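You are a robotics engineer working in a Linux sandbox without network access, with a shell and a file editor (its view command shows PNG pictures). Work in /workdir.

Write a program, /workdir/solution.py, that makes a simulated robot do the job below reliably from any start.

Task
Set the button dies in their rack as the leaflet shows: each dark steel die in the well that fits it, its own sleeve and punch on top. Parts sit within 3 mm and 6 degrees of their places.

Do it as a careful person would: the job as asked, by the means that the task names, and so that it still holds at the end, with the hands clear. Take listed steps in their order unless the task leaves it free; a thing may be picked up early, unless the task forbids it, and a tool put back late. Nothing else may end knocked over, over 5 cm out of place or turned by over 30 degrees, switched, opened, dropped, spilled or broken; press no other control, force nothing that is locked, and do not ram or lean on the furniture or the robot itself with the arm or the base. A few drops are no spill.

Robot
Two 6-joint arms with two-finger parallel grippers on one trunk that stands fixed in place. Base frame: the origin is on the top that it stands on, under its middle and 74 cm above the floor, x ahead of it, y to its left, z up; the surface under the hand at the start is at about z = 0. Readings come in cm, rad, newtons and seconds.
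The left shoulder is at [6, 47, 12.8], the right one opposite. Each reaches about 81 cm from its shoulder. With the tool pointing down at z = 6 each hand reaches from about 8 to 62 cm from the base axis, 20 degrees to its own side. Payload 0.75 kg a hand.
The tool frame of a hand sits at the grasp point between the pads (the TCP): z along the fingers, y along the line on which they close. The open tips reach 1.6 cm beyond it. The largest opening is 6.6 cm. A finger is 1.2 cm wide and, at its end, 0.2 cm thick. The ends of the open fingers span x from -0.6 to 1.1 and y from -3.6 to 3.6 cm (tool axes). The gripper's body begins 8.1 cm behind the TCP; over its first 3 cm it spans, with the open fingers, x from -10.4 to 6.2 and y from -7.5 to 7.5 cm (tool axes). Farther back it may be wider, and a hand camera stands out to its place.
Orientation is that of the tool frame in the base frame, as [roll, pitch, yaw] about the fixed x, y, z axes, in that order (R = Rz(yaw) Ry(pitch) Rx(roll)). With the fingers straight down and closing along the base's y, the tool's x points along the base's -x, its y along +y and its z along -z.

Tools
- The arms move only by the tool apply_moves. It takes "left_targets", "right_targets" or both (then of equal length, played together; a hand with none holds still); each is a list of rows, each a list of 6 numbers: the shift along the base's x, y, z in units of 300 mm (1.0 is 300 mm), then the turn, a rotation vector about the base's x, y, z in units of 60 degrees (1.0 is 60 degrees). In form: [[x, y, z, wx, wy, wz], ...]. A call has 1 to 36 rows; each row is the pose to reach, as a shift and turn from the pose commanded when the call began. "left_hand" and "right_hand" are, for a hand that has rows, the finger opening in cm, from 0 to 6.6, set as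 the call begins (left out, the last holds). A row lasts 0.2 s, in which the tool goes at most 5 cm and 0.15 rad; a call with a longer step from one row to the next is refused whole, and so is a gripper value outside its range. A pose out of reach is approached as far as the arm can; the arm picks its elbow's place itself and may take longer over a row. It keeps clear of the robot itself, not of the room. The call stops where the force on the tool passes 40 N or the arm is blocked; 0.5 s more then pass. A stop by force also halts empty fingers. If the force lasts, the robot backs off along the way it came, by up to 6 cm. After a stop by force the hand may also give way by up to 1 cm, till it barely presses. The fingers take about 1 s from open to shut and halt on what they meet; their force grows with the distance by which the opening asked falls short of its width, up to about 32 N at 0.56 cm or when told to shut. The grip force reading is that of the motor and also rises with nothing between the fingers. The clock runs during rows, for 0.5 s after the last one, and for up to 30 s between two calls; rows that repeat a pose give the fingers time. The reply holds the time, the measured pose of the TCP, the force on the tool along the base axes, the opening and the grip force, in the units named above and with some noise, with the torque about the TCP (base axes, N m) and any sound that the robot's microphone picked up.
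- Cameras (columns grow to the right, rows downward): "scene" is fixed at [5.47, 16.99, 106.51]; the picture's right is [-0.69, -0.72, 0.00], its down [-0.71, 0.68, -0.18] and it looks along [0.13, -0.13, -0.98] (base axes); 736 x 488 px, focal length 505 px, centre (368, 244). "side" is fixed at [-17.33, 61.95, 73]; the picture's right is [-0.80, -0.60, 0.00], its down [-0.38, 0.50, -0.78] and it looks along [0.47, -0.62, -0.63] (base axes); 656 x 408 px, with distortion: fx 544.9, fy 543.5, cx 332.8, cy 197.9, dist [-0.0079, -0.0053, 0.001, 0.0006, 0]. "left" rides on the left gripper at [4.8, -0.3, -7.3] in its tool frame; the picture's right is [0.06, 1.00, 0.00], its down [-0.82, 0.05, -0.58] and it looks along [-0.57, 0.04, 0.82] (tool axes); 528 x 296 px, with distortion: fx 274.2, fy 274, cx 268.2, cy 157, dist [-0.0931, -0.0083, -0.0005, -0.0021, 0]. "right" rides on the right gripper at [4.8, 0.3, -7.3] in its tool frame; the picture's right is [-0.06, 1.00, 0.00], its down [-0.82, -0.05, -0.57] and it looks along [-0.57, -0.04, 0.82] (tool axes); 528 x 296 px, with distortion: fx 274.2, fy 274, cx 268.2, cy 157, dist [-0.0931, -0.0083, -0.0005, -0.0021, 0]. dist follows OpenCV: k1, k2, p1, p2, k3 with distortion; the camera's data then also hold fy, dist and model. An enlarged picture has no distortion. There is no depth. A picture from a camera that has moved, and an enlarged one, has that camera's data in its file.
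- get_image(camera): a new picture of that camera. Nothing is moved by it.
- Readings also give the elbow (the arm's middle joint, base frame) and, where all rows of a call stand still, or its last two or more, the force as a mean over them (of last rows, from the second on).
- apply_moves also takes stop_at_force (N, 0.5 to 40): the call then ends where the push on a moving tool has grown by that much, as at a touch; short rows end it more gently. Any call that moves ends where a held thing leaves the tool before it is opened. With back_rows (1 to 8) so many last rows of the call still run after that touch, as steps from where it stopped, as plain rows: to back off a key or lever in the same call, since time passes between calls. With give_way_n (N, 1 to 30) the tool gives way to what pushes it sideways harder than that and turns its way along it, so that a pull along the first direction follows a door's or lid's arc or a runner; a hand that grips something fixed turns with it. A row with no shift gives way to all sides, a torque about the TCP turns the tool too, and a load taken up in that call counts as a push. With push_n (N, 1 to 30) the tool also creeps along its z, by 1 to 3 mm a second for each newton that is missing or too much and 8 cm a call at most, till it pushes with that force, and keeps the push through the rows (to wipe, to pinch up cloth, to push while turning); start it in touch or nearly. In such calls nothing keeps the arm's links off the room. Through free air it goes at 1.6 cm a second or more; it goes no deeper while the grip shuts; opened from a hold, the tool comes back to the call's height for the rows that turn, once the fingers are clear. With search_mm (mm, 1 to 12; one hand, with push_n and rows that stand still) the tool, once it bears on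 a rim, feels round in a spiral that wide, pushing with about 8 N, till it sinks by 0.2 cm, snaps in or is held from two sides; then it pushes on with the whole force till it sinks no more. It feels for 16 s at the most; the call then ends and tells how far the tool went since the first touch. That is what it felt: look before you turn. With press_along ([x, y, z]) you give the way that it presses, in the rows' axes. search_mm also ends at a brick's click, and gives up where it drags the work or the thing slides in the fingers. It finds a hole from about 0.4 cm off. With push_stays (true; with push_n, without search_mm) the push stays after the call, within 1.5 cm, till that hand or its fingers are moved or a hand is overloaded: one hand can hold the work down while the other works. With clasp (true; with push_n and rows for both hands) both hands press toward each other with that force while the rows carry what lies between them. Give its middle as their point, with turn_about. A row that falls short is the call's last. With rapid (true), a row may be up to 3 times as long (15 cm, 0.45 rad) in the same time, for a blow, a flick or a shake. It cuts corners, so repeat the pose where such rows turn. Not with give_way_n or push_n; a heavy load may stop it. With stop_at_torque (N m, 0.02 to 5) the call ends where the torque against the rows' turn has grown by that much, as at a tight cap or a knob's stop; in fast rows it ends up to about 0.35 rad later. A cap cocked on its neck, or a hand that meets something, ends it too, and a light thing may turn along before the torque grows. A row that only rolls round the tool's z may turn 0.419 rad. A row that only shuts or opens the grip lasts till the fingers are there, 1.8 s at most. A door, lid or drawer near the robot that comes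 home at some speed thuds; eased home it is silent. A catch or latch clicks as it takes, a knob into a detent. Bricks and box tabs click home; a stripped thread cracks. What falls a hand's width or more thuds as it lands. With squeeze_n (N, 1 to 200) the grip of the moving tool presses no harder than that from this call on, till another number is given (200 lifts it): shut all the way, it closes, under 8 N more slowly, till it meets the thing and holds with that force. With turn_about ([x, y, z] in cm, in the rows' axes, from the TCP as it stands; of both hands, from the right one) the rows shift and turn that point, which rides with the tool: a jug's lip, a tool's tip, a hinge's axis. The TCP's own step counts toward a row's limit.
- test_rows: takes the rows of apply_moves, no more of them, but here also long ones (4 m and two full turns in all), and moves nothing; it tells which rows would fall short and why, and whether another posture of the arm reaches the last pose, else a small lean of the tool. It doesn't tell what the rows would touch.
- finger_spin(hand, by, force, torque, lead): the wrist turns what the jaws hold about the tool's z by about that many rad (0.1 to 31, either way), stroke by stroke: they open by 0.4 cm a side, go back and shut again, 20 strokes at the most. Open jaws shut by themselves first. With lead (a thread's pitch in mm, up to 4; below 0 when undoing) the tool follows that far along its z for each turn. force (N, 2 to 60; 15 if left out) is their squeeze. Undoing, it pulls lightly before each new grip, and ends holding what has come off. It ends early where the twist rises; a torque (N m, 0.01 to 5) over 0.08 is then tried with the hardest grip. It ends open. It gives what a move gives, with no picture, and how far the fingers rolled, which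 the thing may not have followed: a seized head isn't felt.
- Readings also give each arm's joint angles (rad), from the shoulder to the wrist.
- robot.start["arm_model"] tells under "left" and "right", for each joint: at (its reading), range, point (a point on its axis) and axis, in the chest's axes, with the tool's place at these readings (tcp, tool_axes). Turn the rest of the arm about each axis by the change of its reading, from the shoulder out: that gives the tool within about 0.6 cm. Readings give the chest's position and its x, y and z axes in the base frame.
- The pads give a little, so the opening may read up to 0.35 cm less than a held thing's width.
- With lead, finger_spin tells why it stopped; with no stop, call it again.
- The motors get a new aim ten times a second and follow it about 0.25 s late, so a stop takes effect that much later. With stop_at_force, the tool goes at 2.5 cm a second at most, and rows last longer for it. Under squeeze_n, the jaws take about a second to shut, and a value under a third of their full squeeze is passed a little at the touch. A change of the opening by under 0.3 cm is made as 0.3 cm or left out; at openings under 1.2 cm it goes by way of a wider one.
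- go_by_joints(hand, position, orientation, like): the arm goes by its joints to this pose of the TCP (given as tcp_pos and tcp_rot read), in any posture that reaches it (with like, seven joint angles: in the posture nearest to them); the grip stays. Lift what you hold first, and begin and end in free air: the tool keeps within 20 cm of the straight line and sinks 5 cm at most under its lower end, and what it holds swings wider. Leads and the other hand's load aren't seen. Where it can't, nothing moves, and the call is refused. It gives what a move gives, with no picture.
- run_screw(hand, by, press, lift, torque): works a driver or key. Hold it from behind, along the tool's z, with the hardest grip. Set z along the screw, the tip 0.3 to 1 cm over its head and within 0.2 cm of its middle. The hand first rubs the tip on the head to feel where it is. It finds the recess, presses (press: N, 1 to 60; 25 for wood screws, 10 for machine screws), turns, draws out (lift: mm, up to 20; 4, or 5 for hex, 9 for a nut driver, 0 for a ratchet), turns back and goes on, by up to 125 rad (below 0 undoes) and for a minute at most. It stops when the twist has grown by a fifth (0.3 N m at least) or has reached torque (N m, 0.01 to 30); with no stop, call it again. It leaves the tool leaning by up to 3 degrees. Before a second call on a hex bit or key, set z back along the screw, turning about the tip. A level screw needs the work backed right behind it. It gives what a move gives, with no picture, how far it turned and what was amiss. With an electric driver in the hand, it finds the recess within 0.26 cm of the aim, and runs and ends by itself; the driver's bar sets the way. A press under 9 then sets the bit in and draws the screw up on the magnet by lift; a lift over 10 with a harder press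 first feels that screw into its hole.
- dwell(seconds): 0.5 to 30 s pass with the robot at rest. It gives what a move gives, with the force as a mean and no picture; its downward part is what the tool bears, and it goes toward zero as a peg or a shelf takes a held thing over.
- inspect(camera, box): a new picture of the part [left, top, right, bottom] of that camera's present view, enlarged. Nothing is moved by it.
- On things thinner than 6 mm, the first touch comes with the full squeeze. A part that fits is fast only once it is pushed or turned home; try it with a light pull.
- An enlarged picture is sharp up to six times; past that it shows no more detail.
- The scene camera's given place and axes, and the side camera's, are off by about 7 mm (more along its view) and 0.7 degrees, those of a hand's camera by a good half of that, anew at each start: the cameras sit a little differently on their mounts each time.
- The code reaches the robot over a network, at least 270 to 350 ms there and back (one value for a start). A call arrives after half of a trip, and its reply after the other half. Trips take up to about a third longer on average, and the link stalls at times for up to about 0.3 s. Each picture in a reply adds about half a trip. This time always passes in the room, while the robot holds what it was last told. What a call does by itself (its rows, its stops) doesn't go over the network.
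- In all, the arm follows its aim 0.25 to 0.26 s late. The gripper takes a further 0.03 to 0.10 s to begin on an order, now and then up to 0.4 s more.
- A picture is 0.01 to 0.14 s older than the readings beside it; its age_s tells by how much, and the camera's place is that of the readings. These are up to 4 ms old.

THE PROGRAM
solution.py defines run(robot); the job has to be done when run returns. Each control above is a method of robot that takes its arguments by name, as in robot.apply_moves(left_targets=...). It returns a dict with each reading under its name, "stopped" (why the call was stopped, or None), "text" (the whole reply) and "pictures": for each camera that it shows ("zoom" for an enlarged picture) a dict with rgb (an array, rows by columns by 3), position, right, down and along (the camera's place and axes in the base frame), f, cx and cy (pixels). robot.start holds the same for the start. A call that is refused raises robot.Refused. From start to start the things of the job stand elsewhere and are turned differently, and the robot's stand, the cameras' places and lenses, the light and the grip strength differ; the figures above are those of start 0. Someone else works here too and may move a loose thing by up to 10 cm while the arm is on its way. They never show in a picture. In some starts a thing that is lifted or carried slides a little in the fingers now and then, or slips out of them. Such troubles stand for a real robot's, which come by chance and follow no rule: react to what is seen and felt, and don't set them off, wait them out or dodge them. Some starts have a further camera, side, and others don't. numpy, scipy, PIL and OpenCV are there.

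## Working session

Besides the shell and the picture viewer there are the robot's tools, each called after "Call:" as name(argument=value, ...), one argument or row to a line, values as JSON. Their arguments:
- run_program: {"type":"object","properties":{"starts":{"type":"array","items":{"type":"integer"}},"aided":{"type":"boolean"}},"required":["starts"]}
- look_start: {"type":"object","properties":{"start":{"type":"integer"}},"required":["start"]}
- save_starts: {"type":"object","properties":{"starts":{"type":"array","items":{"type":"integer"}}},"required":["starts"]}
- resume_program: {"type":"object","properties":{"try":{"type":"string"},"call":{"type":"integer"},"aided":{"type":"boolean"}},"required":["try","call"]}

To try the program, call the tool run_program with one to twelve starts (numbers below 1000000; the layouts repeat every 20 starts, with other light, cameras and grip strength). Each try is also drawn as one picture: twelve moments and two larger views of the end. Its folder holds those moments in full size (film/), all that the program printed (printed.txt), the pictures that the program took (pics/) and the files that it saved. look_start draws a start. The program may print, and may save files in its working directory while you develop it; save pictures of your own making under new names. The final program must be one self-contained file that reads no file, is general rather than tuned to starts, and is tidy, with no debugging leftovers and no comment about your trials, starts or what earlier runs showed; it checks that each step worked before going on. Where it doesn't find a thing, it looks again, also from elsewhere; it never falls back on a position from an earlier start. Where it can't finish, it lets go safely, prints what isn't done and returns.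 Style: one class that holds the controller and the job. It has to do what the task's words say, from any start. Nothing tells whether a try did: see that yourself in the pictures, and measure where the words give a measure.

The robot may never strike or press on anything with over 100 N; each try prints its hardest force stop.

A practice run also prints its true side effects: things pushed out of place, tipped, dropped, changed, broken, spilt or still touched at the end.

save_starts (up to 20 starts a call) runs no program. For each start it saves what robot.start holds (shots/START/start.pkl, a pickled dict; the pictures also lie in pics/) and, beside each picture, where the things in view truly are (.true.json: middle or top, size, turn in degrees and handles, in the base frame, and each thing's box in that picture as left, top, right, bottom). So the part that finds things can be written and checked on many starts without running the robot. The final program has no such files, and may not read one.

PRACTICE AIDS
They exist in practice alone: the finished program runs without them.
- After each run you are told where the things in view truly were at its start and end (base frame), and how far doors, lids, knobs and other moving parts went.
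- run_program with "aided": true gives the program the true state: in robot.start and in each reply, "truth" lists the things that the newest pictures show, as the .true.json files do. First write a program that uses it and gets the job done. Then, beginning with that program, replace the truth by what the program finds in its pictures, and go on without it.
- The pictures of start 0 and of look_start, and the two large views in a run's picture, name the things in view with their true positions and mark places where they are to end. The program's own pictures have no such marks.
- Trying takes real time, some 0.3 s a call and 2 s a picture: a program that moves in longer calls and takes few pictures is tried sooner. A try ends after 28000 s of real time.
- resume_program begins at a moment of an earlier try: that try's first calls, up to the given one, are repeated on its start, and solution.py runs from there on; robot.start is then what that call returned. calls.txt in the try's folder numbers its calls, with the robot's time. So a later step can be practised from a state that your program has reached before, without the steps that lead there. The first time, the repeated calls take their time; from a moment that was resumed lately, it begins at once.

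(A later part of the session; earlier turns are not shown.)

View /workdir/runs/002_start6/pics/000_side.png

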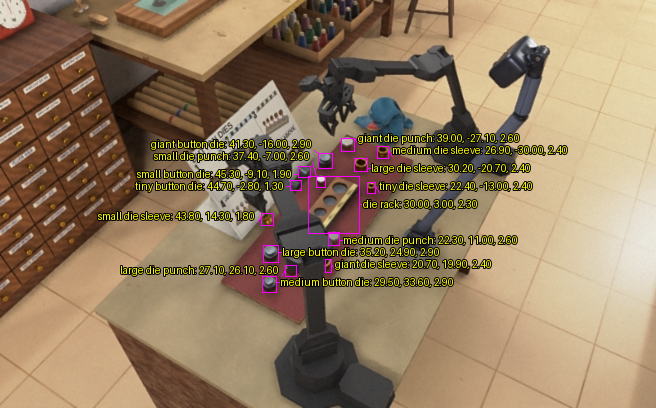

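View /workdir/view/scenes2.png

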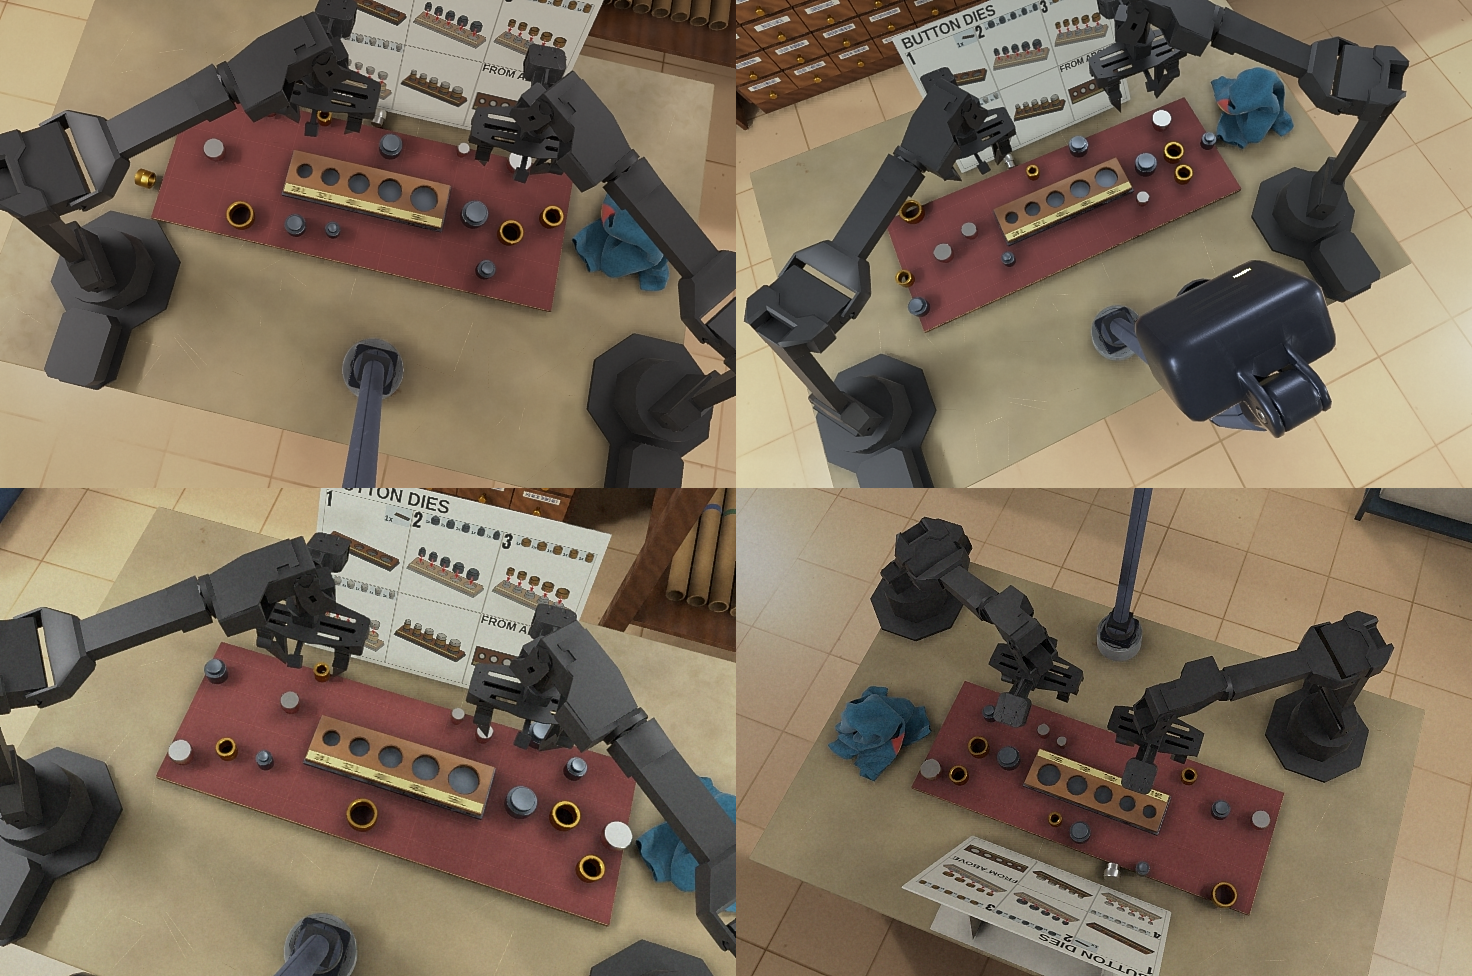

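View /workdir/view/scenes3.png

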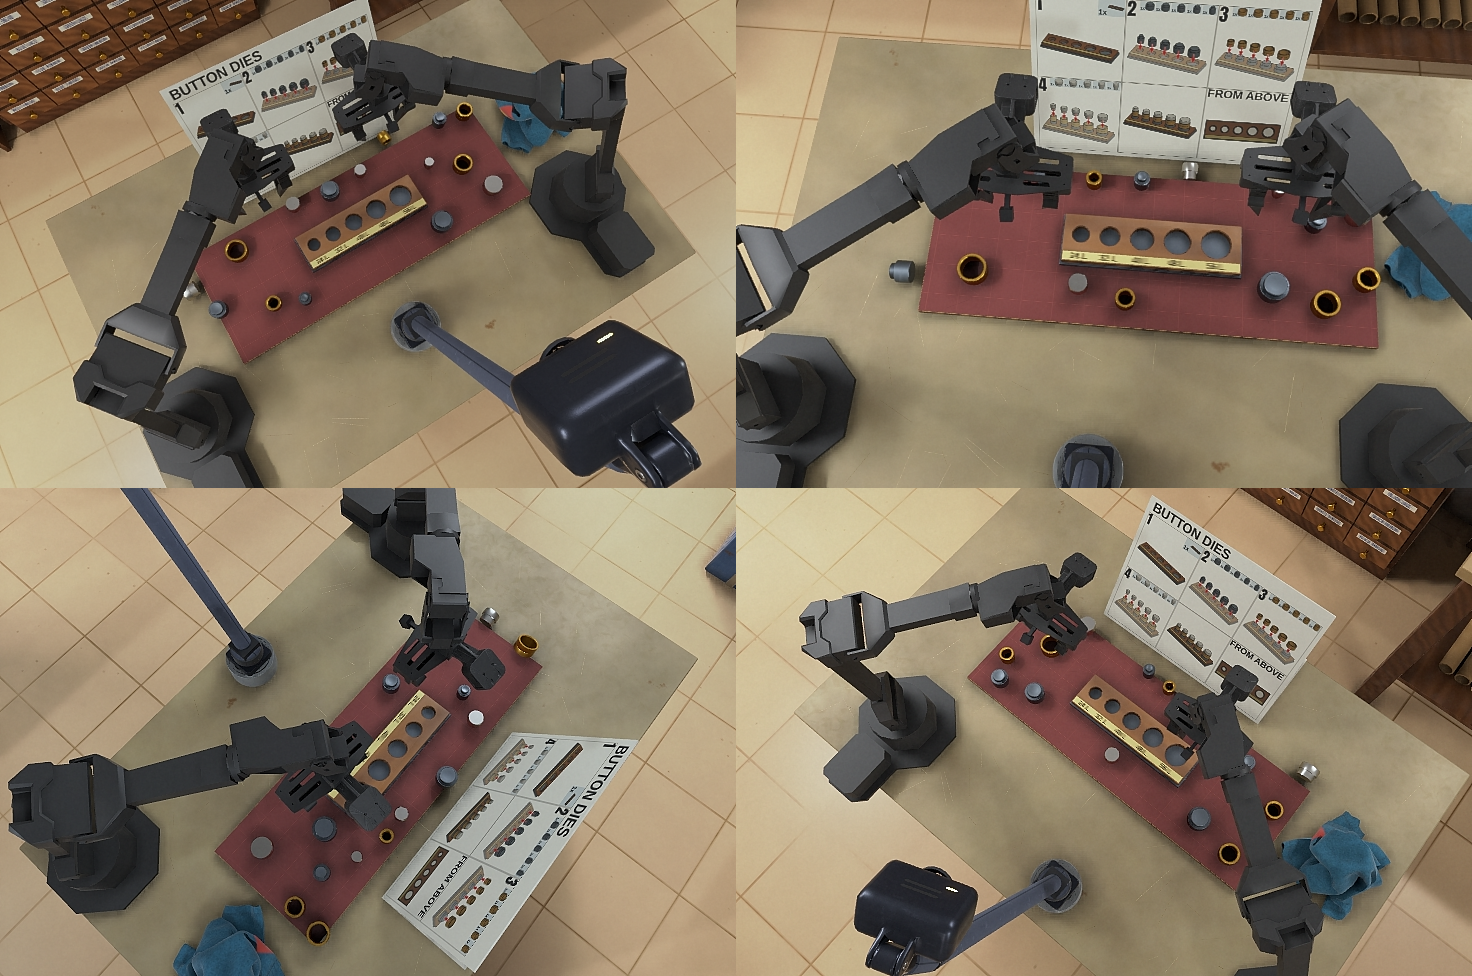

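View /workdir/view/scenes4.png

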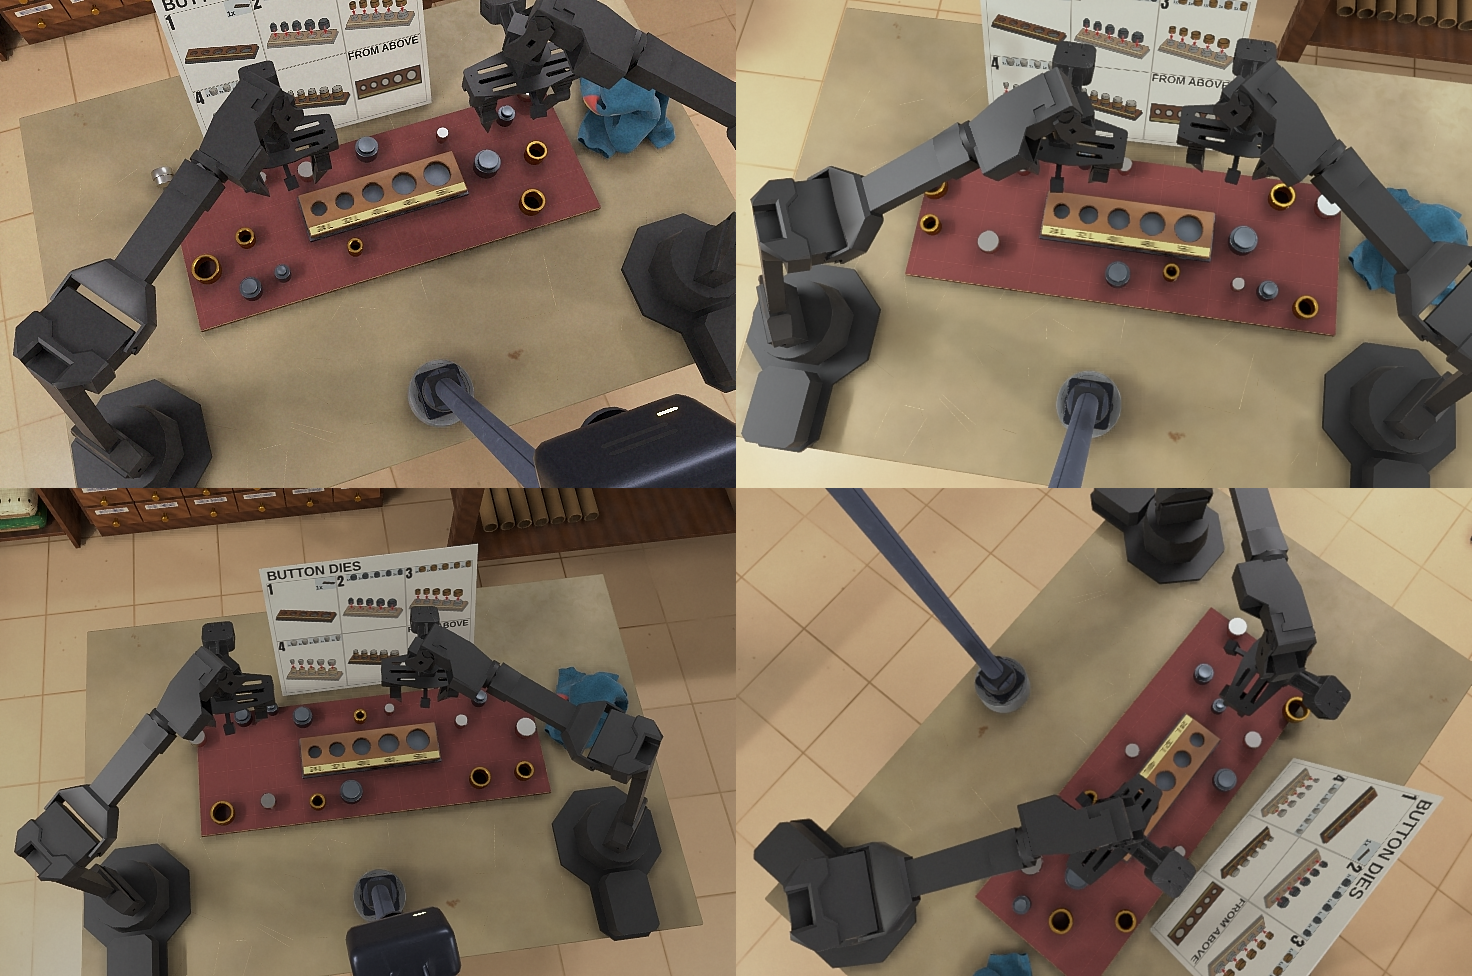

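```bash
cd /workdir; cat > solution.py <<'EOF'
import numpy as np, cv2
def run(robot):
    s=robot.start
    print(s.keys())
    n=12
    r=robot.apply_moves(left_targets=[[-0.1*i/n,0.8*i/n,0.1*i/n,0,0,0] for i in range(1,n+1)],right_targets=[[-0.1*i/n,-0.8*i/n,0,0,0,0] for i in range(1,n+1)])
    print(r['text']); print(r.keys(), r['pictures'].keys())
    r=robot.get_image(camera='scene')
    print(r['text'])
    for box in ([290,0,440,100],[430,0,580,100],[290,70,440,170],[430,70,580,170],[310,200,520,300],[140,230,290,330],[500,250,650,350]):
        r=robot.inspect(camera='scene',box=box)
        print(r['text'], {k:(v if k!='rgb' else v.shape) for k,v in r['pictures']['zoom'].items()})
    r=robot.inspect(camera='left',box=[150,0,380,140])
    print(r['text'], {k:(v if k!='rgb' else v.shape) for k,v in r['pictures']['zoom'].items()})
    r=robot.inspect(camera='left',box=[0,0,528,296])
    print(r['text'], {k:(v if k!='rgb' else v.shape) for k,v in r['pictures']['zoom'].items()})
    print(r.get('truth'))
EOF
```

```text
(no output)
```

Call:
run_program(
  starts=[13],
  aided=true,
)

```text
start 13: the program ran to its end; ended at 9 s after 11 calls; force stops 0; side effects: none; picture: runs/003_start13/film.png
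truly, at the start (base frame, cm): tiny button die middle [46.1, -4.7, 2.9], turned -85.0 degrees; tiny die sleeve middle [45.6, 3.2, 2.4], turned 14.0 degrees; tiny die punch middle [46.0, -27.2, 2.6], turned -166.0 degrees; small button die middle [41.0, -33.2, 2.9], turned 176.0 degrees; small die sleeve middle [25.7, -3.4, 2.4], turned -65.0 degrees; small die punch middle [48.9, -12.7, 1.3], turned 78.0 degrees; medium button die middle [27.5, 32.4, 1.8], turned 1.0 degrees; medium die sleeve middle [31.9, -41.0, 2.4], turned 12.0 degrees; medium die punch middle [27.4, 4.1, 2.6], turned 171.0 degrees; large button die middle [45.6, 11.1, 2.9], turned -68.0 degrees; large die sleeve middle [27.4, -34.5, 2.4], turned 66.0 degrees; large die punch middle [47.1, 28.2, 2.6], turned 121.0 degrees; giant button die middle [29.5, -26.4, 2.9], turned 8.0 degrees; giant die sleeve middle [28.6, 21.0, 2.4], turned 151.0 degrees; giant die punch middle [43.0, -40.0, 2.6], turned -90.0 degrees; die rack middle [35.0, -7.0, 2.3], turned -90.0 degrees
truly, at the end (base frame, cm): tiny button die middle [46.1, -4.7, 2.9], turned -85.0 degrees; tiny die sleeve middle [45.6, 3.2, 2.4], turned 14.0 degrees; tiny die punch middle [46.0, -27.2, 2.6], turned -166.0 degrees; small button die middle [41.0, -33.2, 2.9], turned 176.0 degrees; small die sleeve middle [25.7, -3.4, 2.4], turned -65.0 degrees; small die punch middle [48.9, -12.7, 1.3], turned 78.0 degrees; medium button die middle [27.5, 32.4, 1.8], turned 1.0 degrees; medium die sleeve middle [31.9, -41.0, 2.4], turned 12.0 degrees; medium die punch middle [27.4, 4.1, 2.6], turned 171.0 degrees; large button die middle [45.6, 11.1, 2.9], turned -68.0 degrees; large die sleeve middle [27.4, -34.5, 2.4], turned 66.0 degrees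; large die punch middle [47.1, 28.2, 2.6], turned 121.0 degrees; giant button die middle [29.5, -26.4, 2.9], turned 8.0 degrees; giant die sleeve middle [28.6, 21.0, 2.4], turned 151.0 degrees; giant die punch middle [43.0, -40.0, 2.6], turned -90.0 degrees; small t-shirt middle [38.8, -55.0, 3.2], its own corners (two of the hem, then the upper outer ends) [[29.1, -57.9, 0.6], [37.9, -59.2, 0.2], [45.9, -62.2, 0.3], [35.3, -45.6, 0.1]], the middle of its top edge [48.8, -51.5, 1.0], 23% lying open
11]), 'down': array([0.8253, 0.0449, 0.5629]), 'along': array([ 0.562 ,  0.032 , -0.8266]), 'f': 207.8, 'cx': 265.9, 'cy': 160.2, 'age_s': 0.104, 'rgb': (296, 528, 3)}
[{'name': 'tiny button die', 'centre': [46.1, -4.7, 2.9], 'size': [2.6, 2.6, 3.3], 'yaw': -85.0, 'tilt': 0, 'foot_top_z': [1.2, 4.5]}, {'name': 'tiny die sleeve', 'centre': [45.6, 3.2, 2.4], 'size': [2.6, 2.6, 2.4], 'yaw': 14.0, 'tilt': 0, 'foot_top_z': [1.2, 3.6]}, {'name': 'tiny die punch', 'centre': [46.0, -27.2, 2.6], 'size': [2.2, 2.2, 2.8], 'yaw': -166.0, 'tilt': 0, 'foot_top_z': [1.2, 4.0]}, {'name': 'small button die', 'centre': [41.0, -33.2, 2.9], 'size': [3.1, 3.1, 3.3], 'yaw': 176.0, 'tilt': 0, 'foot_top_z': [1.2, 4.5]}, {'name': 'small die sleeve', 'centre': [25.7, -3.4, 2.4], 'size': [3.1, 3.1, 2.4], 'yaw': -65.0, 'tilt': 0, 'foot_top_z': [1.2, 3.6]}, {'name': 'small die punch', 'centre': [48.9, -12.7, 1.3], 'size': [2.7, 2.7, 2.8], 'yaw': 78.0, 'tilt': 77, 'foot_top_z': [-0.9, 3.5]}, {'name': 'medium button die', 'centre': [27.5, 32.4, 1.8], 'size': [3.6, 3.6, 3.3], 'yaw': 1.0, 'tilt': 90, 'foot_top_z': [-0.2, 3.8]}, {'name': 'medium die sleeve', 'centre': [31.9, -41.0, 2.4], 'size': [3.6, 3.6, 2.4], 'yaw': 12.0, 'tilt': 0, 'foot_top_z': [1.2, 3.6]}, {'name': 'medium die punch', 'centre': [27.4, 4.1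, 2.6], 'size': [3.2, 3.2, 2.8], 'yaw': 171.0, 'tilt': 0, 'foot_top_z': [1.2, 4.0]}, {'name': 'large button die', 'centre': [45.6, 11.1, 2.9], 'size': [4.1, 4.1, 3.3], 'yaw': -68.0, 'tilt': 0, 'foot_top_z': [1.2, 4.5]}, {'name': 'large die sleeve', 'centre': [27.4, -34.5, 2.4], 'size': [4.1, 4.1, 2.4], 'yaw': 66.0, 'tilt': 0, 'foot_top_z': [1.2, 3.6]}, {'name': 'large die punch', 'centre': [47.1, 28.2, 2.6], 'size': [3.7, 3.7, 2.8], 'yaw': 121.0, 'tilt': 0, 'foot_top_z': [1.2, 4.0]}, {'name': 'giant button die', 'centre': [29.5, -26.4, 2.9], 'size': [4.6, 4.6, 3.3], 'yaw': 8.0, 'tilt': 0, 'foot_top_z': [1.2, 4.5]}, {'name': 'giant die sleeve', 'centre': [28.6, 21.0, 2.4], 'size': [4.6, 4.6, 2.4], 'yaw': 151.0, 'tilt': 0, 'foot_top_z': [1.2, 3.6]}, {'name': 'giant die punch', 'centre': [43.0, -40.0, 2.6], 'size': [4.2, 4.2, 2.8], 'yaw': -90.0, 'tilt': 0, 'foot_top_z': [1.2, 4.0]}, {'name': 'small t-shirt', 'centre': [38.8, -55.0, 3.2], 'corners': [[45.3, -63.3, 1.3], [48.9, -50.9, 0.2], [34.7, -44.6, 1.1], [29.6, -61.0, 0.5]], 'top_z': 10.8, 'own_corners': [[29.1, -57.9, 0.6], [37.9, -59.2, 0.2], [45.9, -62.2, 0.3], [35.3, -45.6, 0.1]], 'lies_open': 0.23, 'neck': [48.8, -51.5, 1.0]}]
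```

```bash
cd /workdir; ls -R runs/003_start13; cut -c1-600 runs/003_start13/printed.txt; cat runs/003_start13/calls.txt
```

```text
runs/003_start13:
calls.txt
film
film.png
pics
printed.txt
solution.py

runs/003_start13/film:
00_0s.png
01_0s.png
02_3s.png
03_3s.png
04_3s.png
05_3s.png
06_9s.png
07_9s.png
08_9s.png
09_9s.png
10_9s.png
11_9s.png

runs/003_start13/pics:
000_left.json
000_left.png
000_right.json
000_right.png
000_scene.json
000_scene.png
000_side.json
000_side.png
002_scene.json
002_scene.png
003_zoom.json
003_zoom.png
004_zoom.json
004_zoom.png
005_zoom.json
005_zoom.png
006_zoom.json
006_zoom.png
007_zoom.json
007_zoom.png
008_zoom.json
008_zoom.png
009_zoom.json
009_zoom.png
010_zoom.json
010_zoom.png
011_zoom.json
011_zoom.png
dict_keys(['stopped', 'text', 'time_s', 'left_tcp_pos', 'left_tcp_rot', 'left_force', 'left_ft_torque', 'left_width', 'left_grip_force', 'left_joint angles', 'left_elbow', 'right_tcp_pos', 'right_tcp_rot', 'right_force', 'right_ft_torque', 'right_width', 'right_grip_force', 'right_joint angles', 'right_elbow', 'chest position', 'chest axes', 'truth', 'pictures', 'arm_model'])
time_s: 3.1
left_tcp_pos: [29.99, 36.25, 26.12]
left_tcp_rot: [-3.14, -0.012, 3.138]
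left_force: [3.6, -2.8, 2.1]
left_ft_torque: [-0.13, -0.19, 0.0]
left_width: 6.59
left_grip_force: 0.0
left_joint angles: [0.415, -0.305, 0.0, 1.78, 0.007, 1.679, 0.412]
left_elbow: [2.9, 48.3, 43.2]
right_tcp_pos: [31.95, -47.31, 22.98]
right_tcp_rot: [-3.138, -0.005, -3.14]
right_force: [4.2, -0.5, 1.3]
right_ft_torque: [-0.04, -0.12, -0.01]
right_width: 6.59
right_grip_force: 0.1
right_joint angles: [-0.009, -0.325, 0.0, 1.902, -0.003, 1.571, -0.012]
right_elbow: [2.11, -46.99, 43.1]
left joints allow a turn about the tool's z of: [3.316, -2.618]
right joints allow a turn about the tool's z of: [2.967, -2.967]
chest position: [0.01, 0.02, 12.81]
chest axes: [[1.0, 0.0, 0.0], [0.0, 1.0, 0.0], [0.0, 0.0, 1.0]]
dict_keys(['stopped', 'text', 'time_s', 'left_tcp_pos', 'left_tcp_rot', 'left_force', 'left_ft_torque', 'left_width', 'left_grip_force', 'left_joint angles', 'left_elbow', 'right_tcp_pos', 'right_tcp_rot', 'right_force', 'right_ft_torque', 'right_width', 'right_grip_force', 'right_joint angles', 'right_elbow', "left joints allow a turn about the tool's z of", "right joints allow a turn about the tool's z of", 'chest position', 'chest axes', 'truth', 'pictures']) dict_keys([])
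taken
4.88 times; it has an f, cx and cy of its own {'position': array([ -1.2 ,  -2.69, 103.72]), 'right': array([ 0.0891, -0.996 ,  0.    ]), 'down': array([-0.9424, -0.0843, -0.3235]), 'along': array([ 0.3223,  0.0288, -0.9462]), 'f': 3271.5, 'cx': 382.6, 'cy': 1190.7, 'age_s': 0.108, 'rgb': (488, 736, 3)}
4.88 times; it has an f, cx and cy of its own {'position': array([ -1.2 ,  -2.69, 103.72]), 'right': array([ 0.0891, -0.996 ,  0.    ]), 'down': array([-0.9424, -0.0843, -0.3235]), 'along': array([ 0.3223,  0.0288, -0.9462]), 'f': 3271.5, 'cx': -300.6, 'cy': 1190.7, 'age_s': 0.083, 'rgb': (488, 736, 3)}
4.88 times; it has an f, cx and cy of its own {'position': array([ -1.2 ,  -2.69, 103.72]), 'right': array([ 0.0891, -0.996 ,  0.    ]), 'down': array([-0.9424, -0.0843, -0.3235]), 'along': array([ 0.3223,  0.0288, -0.9462]), 'f': 3271.5, 'cx': 382.6, 'cy': 849.1, 'age_s': 0.109, 'rgb': (488, 736, 3)}
4.88 times; it has an f, cx and cy of its own {'position': array([ -1.2 ,  -2.69, 103.72]), 'right': array([ 0.0891, -0.996 ,  0.    ]), 'down': array([-0.9424, -0.0843, -0.3235]), 'along': array([ 0.3223,  0.0288, -0.9462]), 'f': 3271.5, 'cx': -300.6, 'cy': 849.1, 'age_s': 0.094, 'rgb': (488, 736, 3)}
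3.50 times; it has an f, cx and cy of its own {'position': array([ -1.2 ,  -2.69, 103.72]), 'right': array([ 0.0891, -0.996 ,  0.    ]), 'down': array([-0.9424, -0.0843, -0.3235]), 'along': array([ 0.3223,  0.0288, -0.9462]), 'f': 2349.5, 'cx': 203.3, 'cy': 223.0, 'age_s': 0.099, 'rgb': (488, 736, 3)}
4.88 times; it has an f, cx and cy of its own {'position': array([ -1.2 ,  -2.69, 103.72]), 'right': array([ 0.0891, -0.996 ,  0.    ]), 'down': array([-0.9424, -0.0843, -0.3235]), 'along': array([ 0.3223,  0.0288, -0.9462]), 'f': 3271.5, 'cx': 1114.6, 'cy': 68.3, 'age_s': 0.087, 'rgb': (488, 736, 3)}
4.88 times; it has an f, cx and cy of its own {'position': array([ -1.2 ,  -2.69, 103.72]), 'right': array([ 0.0891, -0.996 ,  0.    ]), 'down': array([-0.9424, -0.0843, -0.3235]), 'along': array([ 0.3223,  0.0288, -0.9462]), 'f': 3271.5, 'cx': -642.2, 'cy': -29.3, 'age_s': 0.096, 'rgb': (488, 736, 3)}
1.99 times; it has an f, cx and cy of its own {'position': array([25.2 , 36.13, 33.38]), 'right': array([-0.0551,  0.9985,  0.0011]), 'down': array([0.8252, 0.0449, 0.563 ]), 'along': array([ 0.5621,  0.0319, -0.8265]), 'f': 544.4, 'cx': 269.7, 'cy': 329.9, 'age_s': 0.098, 'rgb': (296, 528, 3)}
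0.76 times; it has an f, cx and cy of its own {'position': array([25.19, 36.13, 33.38]), 'right': array([-0.0552,  0.9985,  0.0011]), 'down': array([0.8253, 0.0449, 0.5629]), 'along': array([ 0.562 ,  0.032 , -0.8266]), 'f': 207.8, 'cx': 265.9, 'cy': 160.2, 'age_s': 0.104, 'rgb': (296, 528, 3)}
[{'name': 'tiny button die', 'centre': [46.1, -4.7, 2.9], 'size': [2.6, 2.6, 3.3], 'yaw': -85.0, 'tilt': 0, 'foot_top_z': [1.2, 4.5]}, {'name': 'tiny die sleeve', 'centre': [45.6, 3.2, 2.4], 'size': [2.6, 2.6, 2.4], 'yaw': 14.0, 'tilt': 0, 'foot_top_z': [1.2, 3.6]}, {'name': 'tiny die punch', 'centre': [46.0, -27.2, 2.6], 'size': [2.2, 2.2, 2.8], 'yaw': -166.0, 'tilt': 0, 'foot_top_z': [1.2, 4.0]}, {'name': 'small button die', 'centre': [41.0, -33.2, 2.9], 'size': [3.1, 3.1, 3.3], 'yaw': 176.0, 'tilt': 0, 'foot_top_z': [1.2, 4.5]}, {'name': 'small die sleeve', 'centre': [25.7, -3.4, 2.4], 'siz
1 3.1 s apply_moves
2 3.5 s get_image
3 4.1 s inspect
4 4.6 s inspect
5 5.2 s inspect
6 5.8 s inspect
7 6.4 s inspect
8 7.0 s inspect
9 7.6 s inspect
10 8.1 s inspect
11 8.7 s inspect
```

```bash
cd /workdir; cat > montage.py <<'EOF'
import sys,cv2,numpy as np
def montage(files,out,cols=2,scale=1.0):
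    ims=[cv2.imread(f) if isinstance(f,str) else f for f in files]
    ims=[cv2.resize(i,None,fx=scale,fy=scale,interpolation=cv2.INTER_AREA if scale<1 else cv2.INTER_CUBIC) for i in ims]
    for i,f in zip(ims,files):
        if isinstance(f,str): cv2.putText(i,f.split('/')[-1][:-4],(3,12),0,0.45,(0,255,255),1)
    H=max(i.shape[0] for i in ims);W=max(i.shape[1] for i in ims)
    ims=[cv2.copyMakeBorder(i,0,H-i.shape[0],0,W-i.shape[1],0) for i in ims]
    while len(ims)%cols: ims.append(np.zeros_like(ims[0]))
    cv2.imwrite(out,np.vstack([np.hstack(ims[k:k+cols]) for k in range(0,len(ims),cols)]))
if __name__=='__main__':
    montage(sys.argv[4:],sys.argv[1],int(sys.argv[2]),float(sys.argv[3]))
EOF
P=runs/003_start13/pics; python3 montage.py view/a.png 2 1 $P/00[3-6]_zoom.png;  python3 montage.py view/b.png 2 1 $P/00[7-9]_zoom.png $P/002_scene.png
```

```text
(no output)
```

View /workdir/view/a.png

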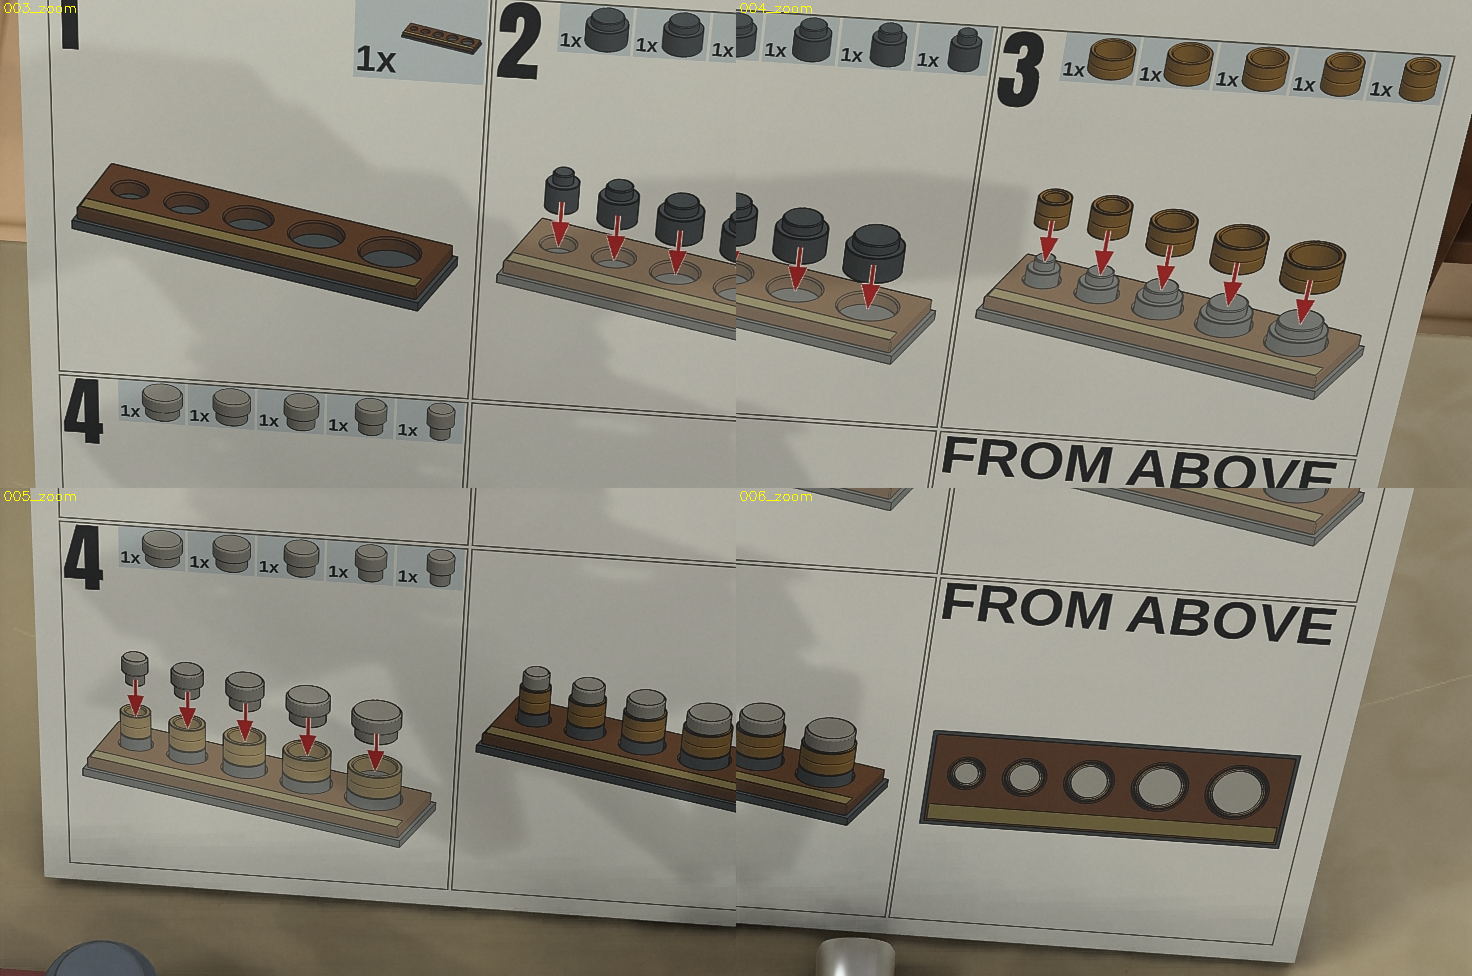

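View /workdir/view/b.png

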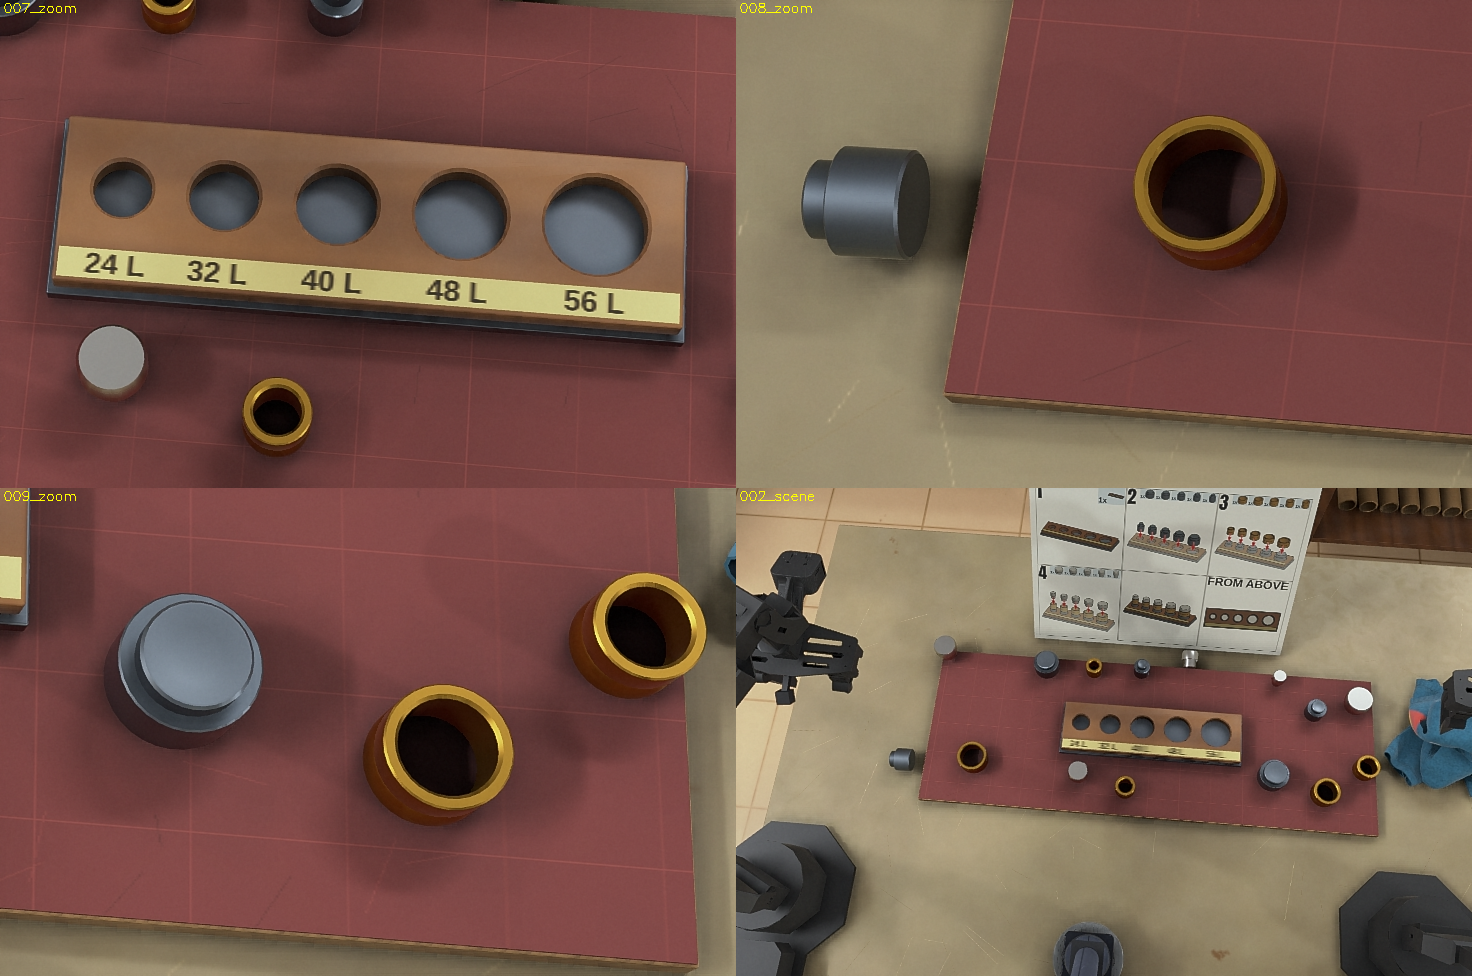

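View /workdir/runs/003_start13/film.png

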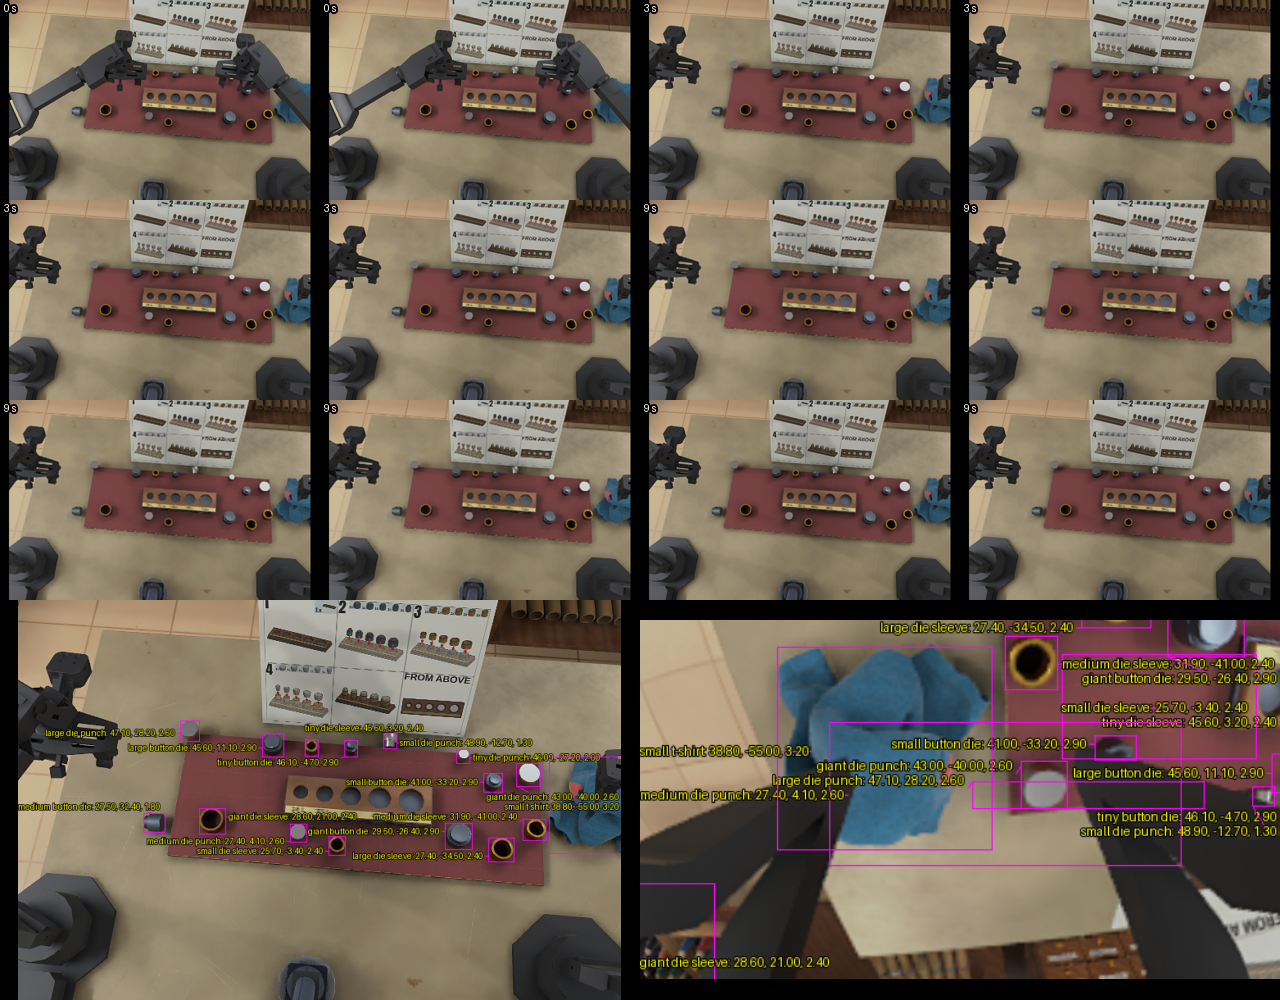

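```bash
cd /workdir; cat > exp_base.py <<'EOF'
import numpy as np, cv2, pickle, time
from scipy.spatial.transform import Rotation as Rot
def down(yaw=0.0, tilt=0.0):
    R=Rot.from_euler('z',yaw).as_matrix()@np.diag([-1.,1,-1])
    return R@Rot.from_euler('y',tilt).as_matrix()
class X:
    def __init__(s,robot):
        s.robot=robot; s.r=robot.start; s.log=[('start',robot.start)]
    def pose(s,h):
        return np.array(s.r[h+'_tcp_pos'],float),Rot.from_euler('xyz',s.r[h+'_tcp_rot']).as_matrix()
    def call(s,tag,name,**k):
        r=getattr(s.robot,name)(**k)
        if 'left_tcp_pos' in r: s.r=r
        s.log.append((tag,r)); return r
    def rel(s,h,d,w=(0,0,0),hold=0,step=3.0,tag='rel',**k):
        d=np.array(d,float);w=np.array(w,float)
        n=int(max(1,np.ceil(np.linalg.norm(d)/step),np.ceil(np.linalg.norm(w)/0.13)))
        rows=[list(np.r_[d/30,w/(np.pi/3)]*min(1,i/n)) for i in range(1,n+1+hold)]
        return s.call(tag,'apply_moves',**{h+'_targets':rows},**k)
    def go(s,h,p,R,it=1,**k):
        for i in range(it):
            p0,R0=s.pose(h)
            s.rel(h,np.array(p)-p0,Rot.from_matrix(R@R0.T).as_rotvec(),tag='go',**k)
            s.show(h,p,R)
    def show(s,h,p=None,R=None):
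        p0,R0=s.pose(h)
        print(h,s.r['time_s'],p0,'' if p is None else ('err',np.round(p0-p,2),np.round(np.degrees(Rot.from_matrix(R0@R.T).as_rotvec()),1)),s.r[h+'_force'],s.r[h+'_width'],s.r[h+'_grip_force'],s.r['stopped'])
    def pic(s,c,tag='pic'): return s.call(tag,'get_image',camera=c)
    def zoom(s,c,box,tag='zoom'): return s.call(tag,'inspect',camera=c,box=[int(b) for b in box])
    def zoom_at(s,c,pic,P,z,tag='zoom'):
        d=np.array(P)-pic['position']; u=pic['cx']+pic['f']*(d@pic['right'])/(d@pic['along']); v=pic['cy']+pic['f']*(d@pic['down'])/(d@pic['along'])
        H,W=pic['rgb'].shape[:2]; w,h=W/z/2,H/z/2
        u=np.clip(u,w,W-w);v=np.clip(v,h,H-h)
        return s.zoom(c,[u-w,v-h,u+w,v+h],tag)
    def save(s): pickle.dump(s.log,open('log.pkl','wb'))
EOF
cat exp_base.py > solution.py; cat >> solution.py <<'EOF'
def run(robot):
    x=X(robot); t=time.time()
    x.go('right',[30,-45,25],down(0))
    x.go('left',[31,5,16],down(0),it=3)
    x.pic('left')
    for ax in range(3):
        for sg in (1,-1,-1,1):
            for i in range(4):
                d=np.zeros(3); d[ax]=0.1*sg
                x.rel('left',d); x.show('left')
            x.pic('left','step')
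    for z in (12,8,6):
        x.go('left',[31,5,z],down(0),it=2); x.pic('left')
    for yaw in (-0.8,-1.57,0.8,1.57):
        x.go('left',[31,5,10],down(yaw),it=2); x.pic('left')
    for p in ([31,-4,10],[31,12,10]):
        x.go('left',p,down(0),it=2); x.pic('left')
    for w in (4,2,0):
        x.rel('left',[0,0,0],hold=5,left_hand=w); x.show('left'); x.pic('left')
    print(time.time()-t)
    x.save()
EOF
```

```text
(no output)
```

Call:
run_program(
  starts=[0],
  aided=true,
)

```text
start 0: the program ran to its end; ended at 107 s after 98 calls; force stops 0; side effects: none; picture: runs/004_start0/film.png
truly, at the start (base frame, cm): tiny button die middle [28.2, 15.7, 2.9], turned 60.0 degrees; tiny die sleeve middle [21.0, -1.6, 2.4], turned -63.0 degrees; tiny die punch middle [41.9, -23.5, 2.6], turned 84.0 degrees; small button die middle [31.0, -29.9, 2.9], turned -74.0 degrees; small die sleeve middle [27.7, 28.6, 2.4], turned 61.0 degrees; small die punch middle [37.3, -22.3, 2.6], turned -116.0 degrees; medium button die middle [21.2, 29.1, 2.9], turned -15.0 degrees; medium die sleeve middle [31.8, -35.5, 2.4], turned -69.0 degrees; medium die punch middle [41.9, 15.0, 2.6], turned -105.0 degrees; large button die middle [22.3, 16.8, 2.9], turned -168.0 degrees; large die sleeve middle [22.9, -27.8, 2.4], turned 113.0 degrees; large die punch middle [37.1, 38.0, 1.8], turned 176.0 degrees; giant button die middle [30.0, -21.4, 2.9], turned -90.0 degrees; giant die sleeve middle [34.2, 22.2, 2.4], turned -15.0 degrees; giant die punch middle [20.7, -19.7, 2.6], turned 87.0 degrees; die rack middle [30.0, -2.0, 2.3], turned -90.0 degrees
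truly, at the end (base frame, cm): tiny button die middle [28.2, 15.7, 2.9], turned 60.0 degrees; tiny die sleeve middle [21.0, -1.6, 2.4], turned -63.0 degrees; tiny die punch middle [41.9, -23.5, 2.6], turned 84.0 degrees; small button die middle [31.0, -29.9, 2.9], turned -74.0 degrees; small die sleeve middle [27.7, 28.6, 2.4], turned 61.0 degrees; small die punch middle [37.3, -22.3, 2.6], turned -116.0 degrees; medium button die middle [21.2, 29.1, 2.9], turned -15.0 degrees; medium die sleeve middle [31.8, -35.5, 2.4], turned -69.0 degrees; medium die punch middle [41.9, 15.0, 2.6], turned -105.0 degrees; large button die middle [22.3, 16.8, 2.9], turned -168.0 degrees; large die sleeve middle [22.9, -27.8, 2.4], turned 113.0 degrees; large die punch middle [37.1, 38.0, 1.8], turned 176.0 degrees; giant button die middle [30.0, -21.4, 2.9], turned -90.0 degrees; giant die sleeve middle [34.2, 22.2, 2.4], turned -15.0 degrees; giant die punch middle [20.7, -19.7, 2.6], turned 87.0 degrees; die rack middle [30.0, -2.0, 2.3], turned -90.0 degrees
3, 2.6, -2.1] 6.61 0.1 None
left 65.1 [31.05  4.94 12.44] ('err', array([ 0.05, -0.06,  0.44]), array([-0.3, -0.2, -0. ])) [2.5, -4.2, 1.5] 6.61 0.1 None
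left 66.2 [30.97  4.94 12.14] ('err', array([-0.03, -0.06,  0.14]), array([-0.3, -0. ,  0. ])) [1.2, -2.4, 1.7] 6.61 0.0 None
left 67.9 [30.98  5.07  8.6 ] ('err', array([-0.02,  0.07,  0.6 ]), array([-0.3, -0.1,  0. ])) [0.4, -0.9, 2.1] 6.61 0.1 None
left 69.0 [31.    4.98  7.98] ('err', array([ 0.  , -0.02, -0.02]), array([-0.3, -0.1,  0. ])) [0.0, -0.6, 2.2] 6.61 0.0 None
left 70.5 [31.02  5.01  5.93] ('err', array([ 0.02,  0.01, -0.07]), array([-0.1,  0. , -0. ])) [0.1, -0.4, 1.7] 6.61 0.0 None
left 71.6 [31.01  5.04  5.85] ('err', array([ 0.01,  0.04, -0.15]), array([-0.1,  0. , -0. ])) [0.8, -1.0, 2.1] 6.61 0.1 None
left 74.4 [30.85  5.17  8.28] ('err', array([-0.15,  0.17, -1.72]), array([1.8, 1.3, 0.2])) [0.2, -1.4, -3.2] 6.61 0.0 None
left 75.6 [31.    5.03  9.98] ('err', array([ 0.  ,  0.03, -0.02]), array([ 0.2,  0.2, -0.1])) [0.4, -0.8, -2.8] 6.61 0.0 None
left 78.1 [30.99  4.98 10.51] ('err', array([-0.01, -0.02,  0.51]), array([-0.8,  1.6,  0.4])) [-0.7, 0.9, -2.4] 6.61 0.0 None
left 79.1 [31.2   4.89 10.54] ('err', array([ 0.2 , -0.11,  0.54]), array([-0.5,  0.1, -0.4])) [2.7, -5.5, 1.2] 6.61 0.1 None
left 84.2 [30.87  5.05 10.38] ('err', array([-0.13,  0.05,  0.38]), array([ 2.5,  0.1, -0.4])) [-2.0, 1.9, 0.1] 6.61 0.1 None
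left 85.3 [30.98  4.93  9.43] ('err', array([-0.02, -0.07, -0.57]), array([1.2, 0.4, 0.4])) [2.7, -5.6, -0.1] 6.61 0.2 None
left 87.9 [31.19  5.08  9.52] ('err', array([ 0.19,  0.08, -0.48]), array([ 1. , -0.4, -0.3])) [4.6, -7.7, 0.7] 6.61 0.1 None
left 88.9 [30.99  4.96  9.95] ('err', array([-0.01, -0.04, -0.05]), array([ 0.2, -0.1,  0.3])) [4.3, -6.6, -1.7] 6.61 0.0 None
left 92.8 [31.   -3.92 10.88] ('err', array([0.  , 0.08, 0.88]), array([0.1, 2.3, 0.2])) [-4.5, 9.3, -1.4] 6.61 0.0 None
left 93.9 [30.88 -4.08  8.57] ('err', array([-0.12, -0.08, -1.43]), array([ 1.1,  1.1, -0.2])) [6.3, -13.8, 1.3] 6.61 0.1 None
left 96.5 [30.96 11.74 11.02] ('err', array([-0.04, -0.26,  1.02]), array([-0.7, -0.3,  0.3])) [4.6, -5.7, -0.1] 6.61 0.0 None
left 97.5 [30.93 12.05 10.43] ('err', array([-0.07,  0.05,  0.43]), array([-0.6, -0.4, -0.2])) [3.3, -4.2, 0.3] 6.61 0.1 None
left 100.5 [31.   12.1  10.44]  [-0.1, 0.1, -1.5] 4.0 0.0 None
left 103.3 [31.06 12.13 10.42]  [2.4, -1.8, 0.7] 1.99 0.0 None
left 106.2 [31.   12.14 10.41]  [-0.1, 0.5, -1.3] 0.0 24.8 None
91.08819675445557
```

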